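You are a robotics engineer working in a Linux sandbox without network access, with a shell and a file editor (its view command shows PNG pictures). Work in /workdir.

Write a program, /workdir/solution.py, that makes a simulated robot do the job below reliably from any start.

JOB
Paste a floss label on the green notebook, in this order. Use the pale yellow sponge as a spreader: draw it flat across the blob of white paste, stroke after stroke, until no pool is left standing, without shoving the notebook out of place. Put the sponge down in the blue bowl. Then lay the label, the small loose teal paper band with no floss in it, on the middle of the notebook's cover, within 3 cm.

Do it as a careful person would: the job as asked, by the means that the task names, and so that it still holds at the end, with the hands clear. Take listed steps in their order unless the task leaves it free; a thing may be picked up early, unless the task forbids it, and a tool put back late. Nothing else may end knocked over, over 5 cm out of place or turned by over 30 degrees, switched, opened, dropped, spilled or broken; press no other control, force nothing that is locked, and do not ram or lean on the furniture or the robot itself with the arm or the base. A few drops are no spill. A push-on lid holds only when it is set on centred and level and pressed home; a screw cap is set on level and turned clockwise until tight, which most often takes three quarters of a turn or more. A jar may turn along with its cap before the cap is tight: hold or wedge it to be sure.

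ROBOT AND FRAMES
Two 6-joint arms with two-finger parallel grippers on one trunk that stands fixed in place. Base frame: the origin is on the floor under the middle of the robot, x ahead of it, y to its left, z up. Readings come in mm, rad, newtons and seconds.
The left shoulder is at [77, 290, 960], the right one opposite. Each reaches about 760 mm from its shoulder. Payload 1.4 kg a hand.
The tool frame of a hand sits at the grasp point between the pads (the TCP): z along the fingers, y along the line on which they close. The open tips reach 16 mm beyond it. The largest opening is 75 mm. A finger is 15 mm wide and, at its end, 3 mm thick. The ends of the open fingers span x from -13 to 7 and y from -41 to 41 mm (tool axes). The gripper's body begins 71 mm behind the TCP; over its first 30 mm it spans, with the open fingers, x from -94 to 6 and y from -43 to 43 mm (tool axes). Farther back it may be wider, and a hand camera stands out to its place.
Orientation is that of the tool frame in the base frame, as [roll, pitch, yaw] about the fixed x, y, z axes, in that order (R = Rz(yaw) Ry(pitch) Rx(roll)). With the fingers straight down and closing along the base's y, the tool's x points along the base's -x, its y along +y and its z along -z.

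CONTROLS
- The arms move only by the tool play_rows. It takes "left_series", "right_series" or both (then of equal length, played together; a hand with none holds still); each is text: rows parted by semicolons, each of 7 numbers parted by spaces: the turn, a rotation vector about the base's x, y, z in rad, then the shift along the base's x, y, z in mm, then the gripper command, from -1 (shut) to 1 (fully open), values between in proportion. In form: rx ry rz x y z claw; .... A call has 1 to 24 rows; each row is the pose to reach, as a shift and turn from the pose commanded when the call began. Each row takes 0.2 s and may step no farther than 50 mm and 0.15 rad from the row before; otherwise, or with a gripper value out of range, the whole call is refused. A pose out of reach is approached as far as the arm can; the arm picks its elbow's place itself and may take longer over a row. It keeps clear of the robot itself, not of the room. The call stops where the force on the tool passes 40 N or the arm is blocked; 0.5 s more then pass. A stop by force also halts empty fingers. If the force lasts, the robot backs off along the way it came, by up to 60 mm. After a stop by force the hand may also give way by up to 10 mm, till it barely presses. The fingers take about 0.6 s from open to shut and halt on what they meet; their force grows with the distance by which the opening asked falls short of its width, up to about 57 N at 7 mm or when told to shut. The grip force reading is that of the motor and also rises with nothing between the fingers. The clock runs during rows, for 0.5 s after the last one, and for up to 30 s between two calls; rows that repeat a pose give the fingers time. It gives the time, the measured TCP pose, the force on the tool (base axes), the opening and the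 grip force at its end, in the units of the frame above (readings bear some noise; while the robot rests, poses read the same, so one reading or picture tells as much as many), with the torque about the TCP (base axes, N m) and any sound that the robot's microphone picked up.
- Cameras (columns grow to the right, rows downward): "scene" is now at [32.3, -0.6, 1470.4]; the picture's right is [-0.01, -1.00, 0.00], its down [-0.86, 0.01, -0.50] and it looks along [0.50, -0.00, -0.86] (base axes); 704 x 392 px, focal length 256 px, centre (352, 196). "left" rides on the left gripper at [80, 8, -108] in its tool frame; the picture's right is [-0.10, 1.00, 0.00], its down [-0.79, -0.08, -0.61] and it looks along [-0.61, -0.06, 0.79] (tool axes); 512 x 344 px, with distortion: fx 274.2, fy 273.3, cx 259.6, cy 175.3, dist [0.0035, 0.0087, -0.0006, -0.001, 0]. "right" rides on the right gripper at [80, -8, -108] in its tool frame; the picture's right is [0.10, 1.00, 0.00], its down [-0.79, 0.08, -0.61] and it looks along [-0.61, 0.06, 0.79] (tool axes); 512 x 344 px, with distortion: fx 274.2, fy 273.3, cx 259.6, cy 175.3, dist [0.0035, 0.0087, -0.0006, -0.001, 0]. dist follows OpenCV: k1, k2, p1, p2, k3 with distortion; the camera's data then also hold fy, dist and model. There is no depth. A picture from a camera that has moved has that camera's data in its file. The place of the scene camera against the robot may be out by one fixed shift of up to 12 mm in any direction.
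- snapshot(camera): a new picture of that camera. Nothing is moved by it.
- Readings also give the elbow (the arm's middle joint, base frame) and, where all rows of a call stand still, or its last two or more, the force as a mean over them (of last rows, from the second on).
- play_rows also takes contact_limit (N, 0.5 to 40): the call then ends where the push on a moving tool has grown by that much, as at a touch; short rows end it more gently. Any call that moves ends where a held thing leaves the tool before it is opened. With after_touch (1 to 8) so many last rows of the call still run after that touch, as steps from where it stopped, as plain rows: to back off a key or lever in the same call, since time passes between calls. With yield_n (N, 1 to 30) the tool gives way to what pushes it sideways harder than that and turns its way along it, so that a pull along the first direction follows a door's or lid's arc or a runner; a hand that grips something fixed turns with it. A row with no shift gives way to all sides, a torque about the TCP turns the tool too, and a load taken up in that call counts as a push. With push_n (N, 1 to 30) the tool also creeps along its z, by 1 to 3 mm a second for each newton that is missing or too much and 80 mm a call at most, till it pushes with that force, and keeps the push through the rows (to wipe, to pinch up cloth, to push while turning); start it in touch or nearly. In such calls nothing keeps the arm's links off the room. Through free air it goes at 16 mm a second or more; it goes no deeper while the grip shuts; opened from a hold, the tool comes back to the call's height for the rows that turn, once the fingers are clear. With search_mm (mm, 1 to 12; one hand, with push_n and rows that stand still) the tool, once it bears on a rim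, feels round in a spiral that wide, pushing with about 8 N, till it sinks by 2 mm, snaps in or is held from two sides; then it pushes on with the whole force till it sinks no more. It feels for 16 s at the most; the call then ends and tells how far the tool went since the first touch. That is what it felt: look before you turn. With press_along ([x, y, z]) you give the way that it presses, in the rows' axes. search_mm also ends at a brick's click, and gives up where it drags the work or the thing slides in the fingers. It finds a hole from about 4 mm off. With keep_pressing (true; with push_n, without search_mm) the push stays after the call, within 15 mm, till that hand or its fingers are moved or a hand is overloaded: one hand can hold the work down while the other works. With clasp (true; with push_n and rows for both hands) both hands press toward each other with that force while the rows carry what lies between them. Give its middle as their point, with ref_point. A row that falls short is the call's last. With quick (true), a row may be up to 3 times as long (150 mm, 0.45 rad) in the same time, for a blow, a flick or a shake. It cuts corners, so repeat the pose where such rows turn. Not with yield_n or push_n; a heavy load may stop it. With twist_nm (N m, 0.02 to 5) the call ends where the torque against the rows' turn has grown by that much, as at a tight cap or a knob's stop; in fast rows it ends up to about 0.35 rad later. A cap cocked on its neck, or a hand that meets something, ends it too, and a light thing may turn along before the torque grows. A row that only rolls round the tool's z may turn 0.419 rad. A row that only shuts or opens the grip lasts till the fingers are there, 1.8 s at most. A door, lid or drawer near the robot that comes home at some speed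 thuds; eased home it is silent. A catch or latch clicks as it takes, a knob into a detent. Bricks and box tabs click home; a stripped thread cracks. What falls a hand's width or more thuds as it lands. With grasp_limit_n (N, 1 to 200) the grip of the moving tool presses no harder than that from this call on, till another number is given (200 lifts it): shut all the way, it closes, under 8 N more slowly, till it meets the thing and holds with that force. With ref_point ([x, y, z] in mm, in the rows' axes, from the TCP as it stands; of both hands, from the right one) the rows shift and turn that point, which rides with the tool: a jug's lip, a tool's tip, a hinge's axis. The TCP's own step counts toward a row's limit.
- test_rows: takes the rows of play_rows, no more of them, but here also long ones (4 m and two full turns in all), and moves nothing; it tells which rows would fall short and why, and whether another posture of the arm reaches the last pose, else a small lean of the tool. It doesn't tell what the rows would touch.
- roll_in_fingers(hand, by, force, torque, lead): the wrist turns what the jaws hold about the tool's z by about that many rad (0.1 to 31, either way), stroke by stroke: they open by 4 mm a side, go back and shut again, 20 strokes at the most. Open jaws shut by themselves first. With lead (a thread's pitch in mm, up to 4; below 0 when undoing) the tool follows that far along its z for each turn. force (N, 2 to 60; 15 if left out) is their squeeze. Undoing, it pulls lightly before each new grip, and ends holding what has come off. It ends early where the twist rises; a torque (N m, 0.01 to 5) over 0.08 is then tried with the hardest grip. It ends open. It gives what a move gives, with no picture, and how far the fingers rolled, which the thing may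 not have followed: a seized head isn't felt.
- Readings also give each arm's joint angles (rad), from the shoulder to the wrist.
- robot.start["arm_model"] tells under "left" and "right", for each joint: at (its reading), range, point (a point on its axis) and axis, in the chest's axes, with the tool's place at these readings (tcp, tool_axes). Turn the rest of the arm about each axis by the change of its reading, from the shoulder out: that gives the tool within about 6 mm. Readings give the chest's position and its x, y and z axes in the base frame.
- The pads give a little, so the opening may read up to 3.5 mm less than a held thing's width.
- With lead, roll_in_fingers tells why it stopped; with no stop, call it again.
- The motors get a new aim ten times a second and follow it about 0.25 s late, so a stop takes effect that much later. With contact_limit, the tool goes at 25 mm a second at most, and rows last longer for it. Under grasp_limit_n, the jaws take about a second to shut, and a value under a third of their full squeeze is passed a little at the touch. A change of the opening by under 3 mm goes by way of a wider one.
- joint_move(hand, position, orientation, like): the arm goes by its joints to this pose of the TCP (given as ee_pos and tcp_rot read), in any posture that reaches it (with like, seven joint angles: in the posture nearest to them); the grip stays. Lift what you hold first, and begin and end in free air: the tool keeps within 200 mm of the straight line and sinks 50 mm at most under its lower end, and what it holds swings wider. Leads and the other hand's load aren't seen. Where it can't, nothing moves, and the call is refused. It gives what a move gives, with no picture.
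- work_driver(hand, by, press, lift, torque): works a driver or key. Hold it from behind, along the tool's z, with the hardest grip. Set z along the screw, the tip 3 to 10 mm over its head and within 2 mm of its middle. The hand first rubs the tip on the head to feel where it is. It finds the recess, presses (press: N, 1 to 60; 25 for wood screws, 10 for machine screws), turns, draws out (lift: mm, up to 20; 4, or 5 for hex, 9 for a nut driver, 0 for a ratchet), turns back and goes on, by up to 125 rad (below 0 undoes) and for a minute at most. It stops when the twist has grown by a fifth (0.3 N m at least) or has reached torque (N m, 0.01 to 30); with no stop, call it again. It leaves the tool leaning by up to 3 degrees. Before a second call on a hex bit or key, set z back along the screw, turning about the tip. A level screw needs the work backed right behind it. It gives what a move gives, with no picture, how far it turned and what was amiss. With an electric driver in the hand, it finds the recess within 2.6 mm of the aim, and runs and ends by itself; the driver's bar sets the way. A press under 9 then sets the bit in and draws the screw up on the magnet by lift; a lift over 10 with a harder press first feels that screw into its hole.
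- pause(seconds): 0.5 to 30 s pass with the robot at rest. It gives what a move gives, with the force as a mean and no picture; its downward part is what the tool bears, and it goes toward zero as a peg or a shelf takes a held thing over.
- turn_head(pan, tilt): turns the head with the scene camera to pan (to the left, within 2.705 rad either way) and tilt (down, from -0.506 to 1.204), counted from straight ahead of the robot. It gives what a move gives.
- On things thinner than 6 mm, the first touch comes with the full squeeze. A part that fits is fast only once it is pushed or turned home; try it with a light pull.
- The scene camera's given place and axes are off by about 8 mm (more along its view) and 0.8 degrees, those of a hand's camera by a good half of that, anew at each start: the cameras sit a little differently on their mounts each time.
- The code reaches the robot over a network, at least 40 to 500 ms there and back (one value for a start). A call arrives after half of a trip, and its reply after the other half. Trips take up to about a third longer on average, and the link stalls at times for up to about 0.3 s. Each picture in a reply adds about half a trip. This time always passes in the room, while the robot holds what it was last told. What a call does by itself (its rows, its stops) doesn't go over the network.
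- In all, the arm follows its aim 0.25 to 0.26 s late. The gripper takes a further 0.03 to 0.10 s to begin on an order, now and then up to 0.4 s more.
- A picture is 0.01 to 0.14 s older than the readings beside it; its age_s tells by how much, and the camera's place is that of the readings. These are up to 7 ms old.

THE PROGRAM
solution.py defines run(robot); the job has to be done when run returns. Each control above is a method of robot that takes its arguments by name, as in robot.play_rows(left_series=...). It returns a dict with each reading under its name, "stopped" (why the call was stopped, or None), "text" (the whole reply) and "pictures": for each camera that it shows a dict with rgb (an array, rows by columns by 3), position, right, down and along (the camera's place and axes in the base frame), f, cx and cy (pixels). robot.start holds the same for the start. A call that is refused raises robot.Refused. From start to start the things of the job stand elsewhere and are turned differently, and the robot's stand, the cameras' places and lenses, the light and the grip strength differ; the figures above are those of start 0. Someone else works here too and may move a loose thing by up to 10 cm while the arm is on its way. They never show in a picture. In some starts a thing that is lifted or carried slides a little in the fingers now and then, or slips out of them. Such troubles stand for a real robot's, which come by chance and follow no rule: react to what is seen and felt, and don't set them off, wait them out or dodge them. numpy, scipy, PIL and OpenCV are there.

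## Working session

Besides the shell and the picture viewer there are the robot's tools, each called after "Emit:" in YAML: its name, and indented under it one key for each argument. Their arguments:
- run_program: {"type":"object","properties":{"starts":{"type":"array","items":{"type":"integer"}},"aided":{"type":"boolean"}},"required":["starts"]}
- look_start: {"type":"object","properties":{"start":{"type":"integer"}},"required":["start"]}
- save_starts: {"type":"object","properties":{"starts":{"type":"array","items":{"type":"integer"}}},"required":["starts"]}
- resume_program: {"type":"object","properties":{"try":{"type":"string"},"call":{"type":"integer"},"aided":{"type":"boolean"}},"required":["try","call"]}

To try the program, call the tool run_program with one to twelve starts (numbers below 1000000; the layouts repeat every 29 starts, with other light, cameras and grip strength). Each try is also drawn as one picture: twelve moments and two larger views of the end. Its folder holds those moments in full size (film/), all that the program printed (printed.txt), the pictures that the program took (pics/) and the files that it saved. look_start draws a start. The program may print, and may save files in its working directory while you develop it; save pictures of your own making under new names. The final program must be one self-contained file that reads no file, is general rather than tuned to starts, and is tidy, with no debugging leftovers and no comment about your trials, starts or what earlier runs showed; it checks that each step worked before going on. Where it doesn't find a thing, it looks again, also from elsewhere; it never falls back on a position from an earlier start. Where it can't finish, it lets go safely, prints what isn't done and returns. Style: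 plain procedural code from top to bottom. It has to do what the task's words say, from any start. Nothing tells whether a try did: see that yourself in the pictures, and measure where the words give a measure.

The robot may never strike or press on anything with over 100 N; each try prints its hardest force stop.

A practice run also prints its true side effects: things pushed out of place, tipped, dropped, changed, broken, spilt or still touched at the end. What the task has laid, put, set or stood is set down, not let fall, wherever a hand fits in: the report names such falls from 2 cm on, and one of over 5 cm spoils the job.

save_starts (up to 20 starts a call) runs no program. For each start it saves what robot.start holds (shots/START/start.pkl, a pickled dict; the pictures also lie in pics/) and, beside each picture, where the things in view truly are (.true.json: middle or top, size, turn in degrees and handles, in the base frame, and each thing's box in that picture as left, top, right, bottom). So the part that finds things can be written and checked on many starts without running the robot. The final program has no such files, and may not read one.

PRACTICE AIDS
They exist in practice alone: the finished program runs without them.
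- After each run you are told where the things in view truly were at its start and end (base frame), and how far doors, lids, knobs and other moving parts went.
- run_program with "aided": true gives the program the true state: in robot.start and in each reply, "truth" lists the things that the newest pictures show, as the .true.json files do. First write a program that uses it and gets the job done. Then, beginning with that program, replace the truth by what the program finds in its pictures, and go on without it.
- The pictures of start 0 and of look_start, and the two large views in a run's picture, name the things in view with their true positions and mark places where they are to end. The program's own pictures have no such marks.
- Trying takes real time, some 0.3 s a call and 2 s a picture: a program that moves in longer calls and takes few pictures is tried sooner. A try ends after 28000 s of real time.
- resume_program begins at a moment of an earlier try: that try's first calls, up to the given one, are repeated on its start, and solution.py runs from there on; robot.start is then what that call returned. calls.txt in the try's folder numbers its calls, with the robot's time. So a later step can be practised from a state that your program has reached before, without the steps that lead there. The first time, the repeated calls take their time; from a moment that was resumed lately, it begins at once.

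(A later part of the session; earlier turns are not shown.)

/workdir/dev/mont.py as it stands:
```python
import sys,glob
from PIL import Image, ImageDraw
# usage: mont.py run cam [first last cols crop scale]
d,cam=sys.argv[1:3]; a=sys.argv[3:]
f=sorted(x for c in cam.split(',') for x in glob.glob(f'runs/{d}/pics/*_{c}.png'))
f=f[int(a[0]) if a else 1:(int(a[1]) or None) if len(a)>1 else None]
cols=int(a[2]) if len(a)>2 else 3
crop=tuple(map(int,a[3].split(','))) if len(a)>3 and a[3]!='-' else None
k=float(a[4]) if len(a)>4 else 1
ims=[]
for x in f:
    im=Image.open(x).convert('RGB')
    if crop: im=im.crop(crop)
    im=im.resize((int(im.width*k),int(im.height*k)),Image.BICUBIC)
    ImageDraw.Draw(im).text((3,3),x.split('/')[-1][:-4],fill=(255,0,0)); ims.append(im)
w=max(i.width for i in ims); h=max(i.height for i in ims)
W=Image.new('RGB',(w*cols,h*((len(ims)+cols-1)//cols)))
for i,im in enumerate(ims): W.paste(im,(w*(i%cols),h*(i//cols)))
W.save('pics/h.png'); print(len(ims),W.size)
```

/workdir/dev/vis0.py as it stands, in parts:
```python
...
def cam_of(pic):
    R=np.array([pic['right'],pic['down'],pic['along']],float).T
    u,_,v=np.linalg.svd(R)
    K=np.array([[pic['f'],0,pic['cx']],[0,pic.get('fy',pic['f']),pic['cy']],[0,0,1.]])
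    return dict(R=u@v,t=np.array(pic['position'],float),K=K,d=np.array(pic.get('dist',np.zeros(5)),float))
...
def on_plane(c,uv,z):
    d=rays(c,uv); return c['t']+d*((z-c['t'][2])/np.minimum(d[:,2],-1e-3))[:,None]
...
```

```bash
cd /workdir; d=$(ls runs|tail -1); echo $d; sed 's/ T \[[^]]*\]//' runs/$d/out.txt | cut -c1-150 ; python3 dev/mont.py $d left 1 0 4 150,10,370,200 1.7
```

```text
009_start1
 ~>[ 250  480 1010] t 2.9 left [251.6, 479.7, 1009.9] [ 0.3 -0.1 29. ] F [2.7, 0.8, 1.5] gap 74.9 0.0 None
 ~>[ 250 -480 1010] t 5.3 right [249.3, -480.4, 1006.1] [ -0.1   0.4 -28.7] F [-0.5, 1.3, -2.6] gap 75.1 0.1 None
 ~>[418.3 482.5 882.1] t 9.5 left [414.5, 485.8, 886.5] [  0.2 -16.7 -65.2] F [-6.1, -1.8, -0.2] gap 49.2 0.1 None
   label [432.0, 453.0, 763.0] 115.0 0 [29.0, 20.0, 6.0]
 ->[428.3 461.  805.7] t 10.7 left [431.7, 463.3, 805.7] [  0.5 -17.2 -65.7] F [-0.1, 1.2, 1.9] gap 49.2 0.1 None
   label [432.0, 453.0, 763.0] 115.0 0 [29.0, 20.0, 6.0]
dn t 11.8 left [431.9, 457.5, 800.7] [  0.5 -17.3 -65.7] F [2.0, 2.2, 0.8] gap 49.2 0.0 None
dn t 12.7 left [432.1, 454.9, 796.1] [  0.5 -17.3 -65.7] F [-1.0, 1.1, 1.3] gap 49.2 0.0 None
dn t 13.7 left [432.4, 453.1, 791.7] [  0.5 -17.3 -65.7] F [1.0, 1.5, 0.5] gap 49.2 0.1 None
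dn t 14.6 left [431.8, 452.5, 786.0] [  0.3 -17.3 -65.6] F [-0.7, -0.3, 0.7] gap 49.2 0.0 None
dn t 15.6 left [432.7, 453.0, 780.8] [  0.4 -17.3 -65.6] F [2.6, 2.4, 0.7] gap 49.2 0.1 None
dn t 16.6 left [432.8, 453.7, 776.8] [  0.5 -17.3 -65.6] F [3.0, 1.3, 2.5] gap 49.2 0.0 None
dn t 17.5 left [432.7, 453.7, 776.5] [  0.5 -17.3 -65.7] F [0.7, 1.3, 4.6] gap 49.2 0.1 None
dn t 18.5 left [432.8, 453.5, 776.3] [  0.5 -17.3 -65.6] F [-0.6, 1.5, 8.5] gap 49.2 0.1 None
   label [432.0, 453.0, 763.0] 115.0 0 [29.0, 20.0, 6.0]
 t 19.5 left [432.8, 453.5, 776.6] [  0.5 -17.3 -65.6] F [1.2, 1.0, 5.1] gap 49.2 0.2 None
grip t 23.3 left [428.4, 451.4, 776.2] [ -0.7 -17.3 -64.7] F [-3.7, -1.0, 3.9] gap 11.8 9.5 None
   label [427.0, 449.0, 763.0] 99.0 3 [29.0, 20.0, 6.0]
lift t 24.5 left [426.4, 449.8, 801.1] [ -1.6 -17.3 -64.6] F [1.7, 0.3, -1.6] gap 11.8 8.9 None
   label [425.0, 448.0, 788.0] 99.0 4 [29.0, 20.0, 6.0]
dn t 25.6 left [429.7, 451.5, 802.7] [ -1.  -17.3 -64.8] F [-3.8, -1.4, 0.9] gap 11.8 9.2 None
dn t 26.5 left [431.6, 452.7, 799.9] [ -0.7 -17.2 -64.9] F [-5.5, -3.0, 0.7] gap 11.8 10.0 None
dn t 27.5 left [433.7, 453.3, 795.7] [ -0.4 -17.3 -65. ] F [-2.8, -0.7, 1.4] gap 11.8 9.4 None
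dn t 28.4 left [434.8, 454.1, 792.5] [ -0.  -17.3 -65.2] F [-0.1, 0.2, 1.9] gap 11.8 9.4 None
dn t 29.4 left [433.2, 453.5, 787.2] [ -0.  -17.3 -65.2] F [-0.5, 0.7, 2.6] gap 11.8 9.5 None
dn t 30.4 left [432.8, 453.4, 782.4] [ -0.  -17.3 -65.2] F [-0.1, -2.0, 2.2] gap 11.8 9.7 None
dn t 31.3 left [432.5, 452.5, 777.3] [ -0.  -17.3 -65.3] F [3.1, 2.1, 0.5] gap 11.8 9.2 None
dn t 32.3 left [431.4, 453.2, 776.1] [ -0.2 -17.3 -65.1] F [-2.4, -1.3, 4.2] gap 11.8 9.3 None
dn t 33.3 left [431.5, 452.8, 775.8] [ -0.2 -17.3 -65.2] F [-4.3, -1.7, 5.5] gap 11.8 9.2 None
   label [431.0, 450.0, 764.0] 99.0 2 [29.0, 20.0, 6.0]
open t 34.7 left [444.0, 459.3, 777.2] [  3.3 -17.1 -66.2] F [-0.5, 0.7, 6.0] gap 44.8 0.1 None
   label [431.0, 450.0, 763.0] 99.0 0 [29.0, 20.0, 6.0]
lift t 35.9 left [427.5, 452.2, 806.2] [ -1.2 -17.1 -64.9] F [0.6, 0.7, -2.1] gap 44.9 0.2 None
   label [431.0, 450.0, 763.0] 99.0 0 [29.0, 20.0, 6.0]
 ~>[398.9 444.9 882.1] t 38.6 left [401.8, 443.8, 885.4] [  0.5 -17.4   8.5] F [4.1, 3.0, 0.7] gap 48.9 0.0 None
   label [431.0, 450.0, 763.0] 99.0 0 [29.0, 20.0, 6.0]
 ->[422.2 448.6 805.7] t 39.9 left [422.7, 450.3, 813.4] [  0.4 -18.2   8.9] F [-3.1, -0.2, 1.7] gap 48.9 0.0 None
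   label [431.0, 450.0, 763.0] 99.0 0 [29.0, 20.0, 6.0]
dn t 40.9 left [422.3, 448.5, 803.5] [  0.1 -17.2   8.9] F [-4.0, -1.7, 1.2] gap 48.9 0.1 None
dn t 41.9 left [427.8, 450.0, 800.2] [  0.1 -17.5   8.9] F [-1.0, 0.1, 0.6] gap 48.9 0.0 None
dn t 42.9 left [429.3, 449.5, 794.2] [  0.1 -17.3   8.9] F [-3.2, -0.8, 0.1] gap 48.9 0.1 None
dn t 43.8 left [431.4, 450.4, 790.8] [  0.1 -17.6   8.9] F [-3.2, 0.1, 1.0] gap 48.9 0.0 None
dn t 44.8 left [433.9, 451.1, 787.3] [  0.2 -18.    8.9] F [-1.8, -0.2, 1.5] gap 48.9 0.1 None
dn t 45.7 left [433.2, 450.7, 783.4] [  0.3 -18.2   8.9] F [-1.4, 0.0, 1.4] gap 48.9 0.1 None
dn t 46.7 left [432.6, 450.2, 778.3] [  0.2 -18.1   8.9] F [-0.2, 1.0, 1.6] gap 48.9 0.1 None
dn t 47.6 left [432.2, 450.1, 775.8] [  0.2 -18.2   8.9] F [-0.1, 0.6, 3.6] gap 48.9 0.0 None
dn t 48.6 left [432.3, 450.0, 775.4] [  0.3 -18.2   8.9] F [0.0, 1.4, 8.9] gap 48.8 0.1 None
dn t 49.6 left [432.2, 450.1, 775.3] [  0.3 -18.2   8.9] F [-0.1, 0.6, 10.8] gap 48.8 0.0 None
   label [431.0, 450.0, 763.0] 99.0 0 [29.0, 20.0, 6.0]
 t 50.6 left [432.3, 450.1, 775.6] [  0.3 -18.2   8.9] F [1.2, 2.0, 7.0] gap 48.8 0.0 None
grip t 54.6 left [434.2, 447.2, 775.1] [ -0.5 -18.9   9.3] F [-2.2, -0.2, 5.8] gap 0.0 1.0 None
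   label [350.0, 444.0, 763.0] -132.0 0 [29.0, 20.0, 6.0]
lift t 55.8 left [426.5, 445.6, 798.2] [ -0.5 -16.9   9.4] F [-0.2, -0.5, -3.1] gap 0.0 0.1 None
   label [350.0, 444.0, 763.0] -132.0 0 [29.0, 20.0, 6.0]
 ~>[497.  63. 820.] t 58.5 left [500.5, 65.8, 828.3] [  0.7 -18.5 -29.1] F [-9.1, 5.5, 0.1] gap 0.0 0.0 None
   label [350.0, 444.0, 763.0] -132.0 0 [29.0, 20.0, 6.0]
dn t 59.5 left [500.3, 64.0, 827.6] [  0.7 -18.8 -28.9] F [1.6, -0.3, 1.9] gap 0.0 0.1 None
dn t 60.5 left [498.5, 62.9, 823.4] [  0.7 -18.8 -28.9] F [1.5, 0.0, 1.6] gap 0.0 0.1 None
dn t 61.5 left [496.5, 63.7, 816.9] [  0.6 -18.5 -28.9] F [-3.9, 1.6, 1.2] gap 0.0 0.0 None
dn t 62.4 left [497.2, 62.8, 812.6] [  0.6 -18.6 -29. ] F [3.6, -0.6, 1.9] gap 0.0 0.0 None
dn t 63.4 left [497.2, 63.3, 808.0] [  0.6 -18.6 -29. ] F [-0.3, 1.0, 1.6] gap 0.0 0.1 None
dn t 64.3 left [496.9, 62.6, 803.7] [  0.6 -18.6 -29. ] F [-0.1, 0.5, 2.3] gap 0.0 0.2 None
dn t 65.3 left [496.4, 62.9, 798.4] [  0.6 -18.6 -29. ] F [0.8, 1.0, 1.5] gap 0.0 0.1 None
dn t 66.2 left [495.6, 63.3, 791.3] [  0.6 -18.3 -29. ] F [-2.7, 1.1, 1.5] gap 0.0 0.0 None
dn t 67.2 left [495.7, 63.4, 789.2] [  0.6 -18.3 -29. ] F [-1.5, 1.5, 2.5] gap 0.0 0.1 None
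dn t 68.2 left [495.8, 63.5, 789.0] [  0.6 -18.2 -29. ] F [-3.4, 2.3, 4.2] gap 0.0 0.1 None
   label [350.0, 444.0, 763.0] -132.0 0 [29.0, 20.0, 6.0]
open t 69.8 left [501.9, 66.7, 790.0] [  1.9 -18.9 -29.1] F [3.0, -1.2, 5.0] gap 44.9 0.1 None
   label [350.0, 444.0, 763.0] -132.0 0 [29.0, 20.0, 6.0]
lift t 71.2 left [494.6, 68.2, 813.0] [  1.3 -16.4 -28.8] F [-2.7, 2.4, -3.6] gap 44.7 0.0 None
   label [350.0, 444.0, 763.0] -132.0 0 [29.0, 20.0, 6.0]
17 (1496, 1615)
```

View /workdir/pics/h.png

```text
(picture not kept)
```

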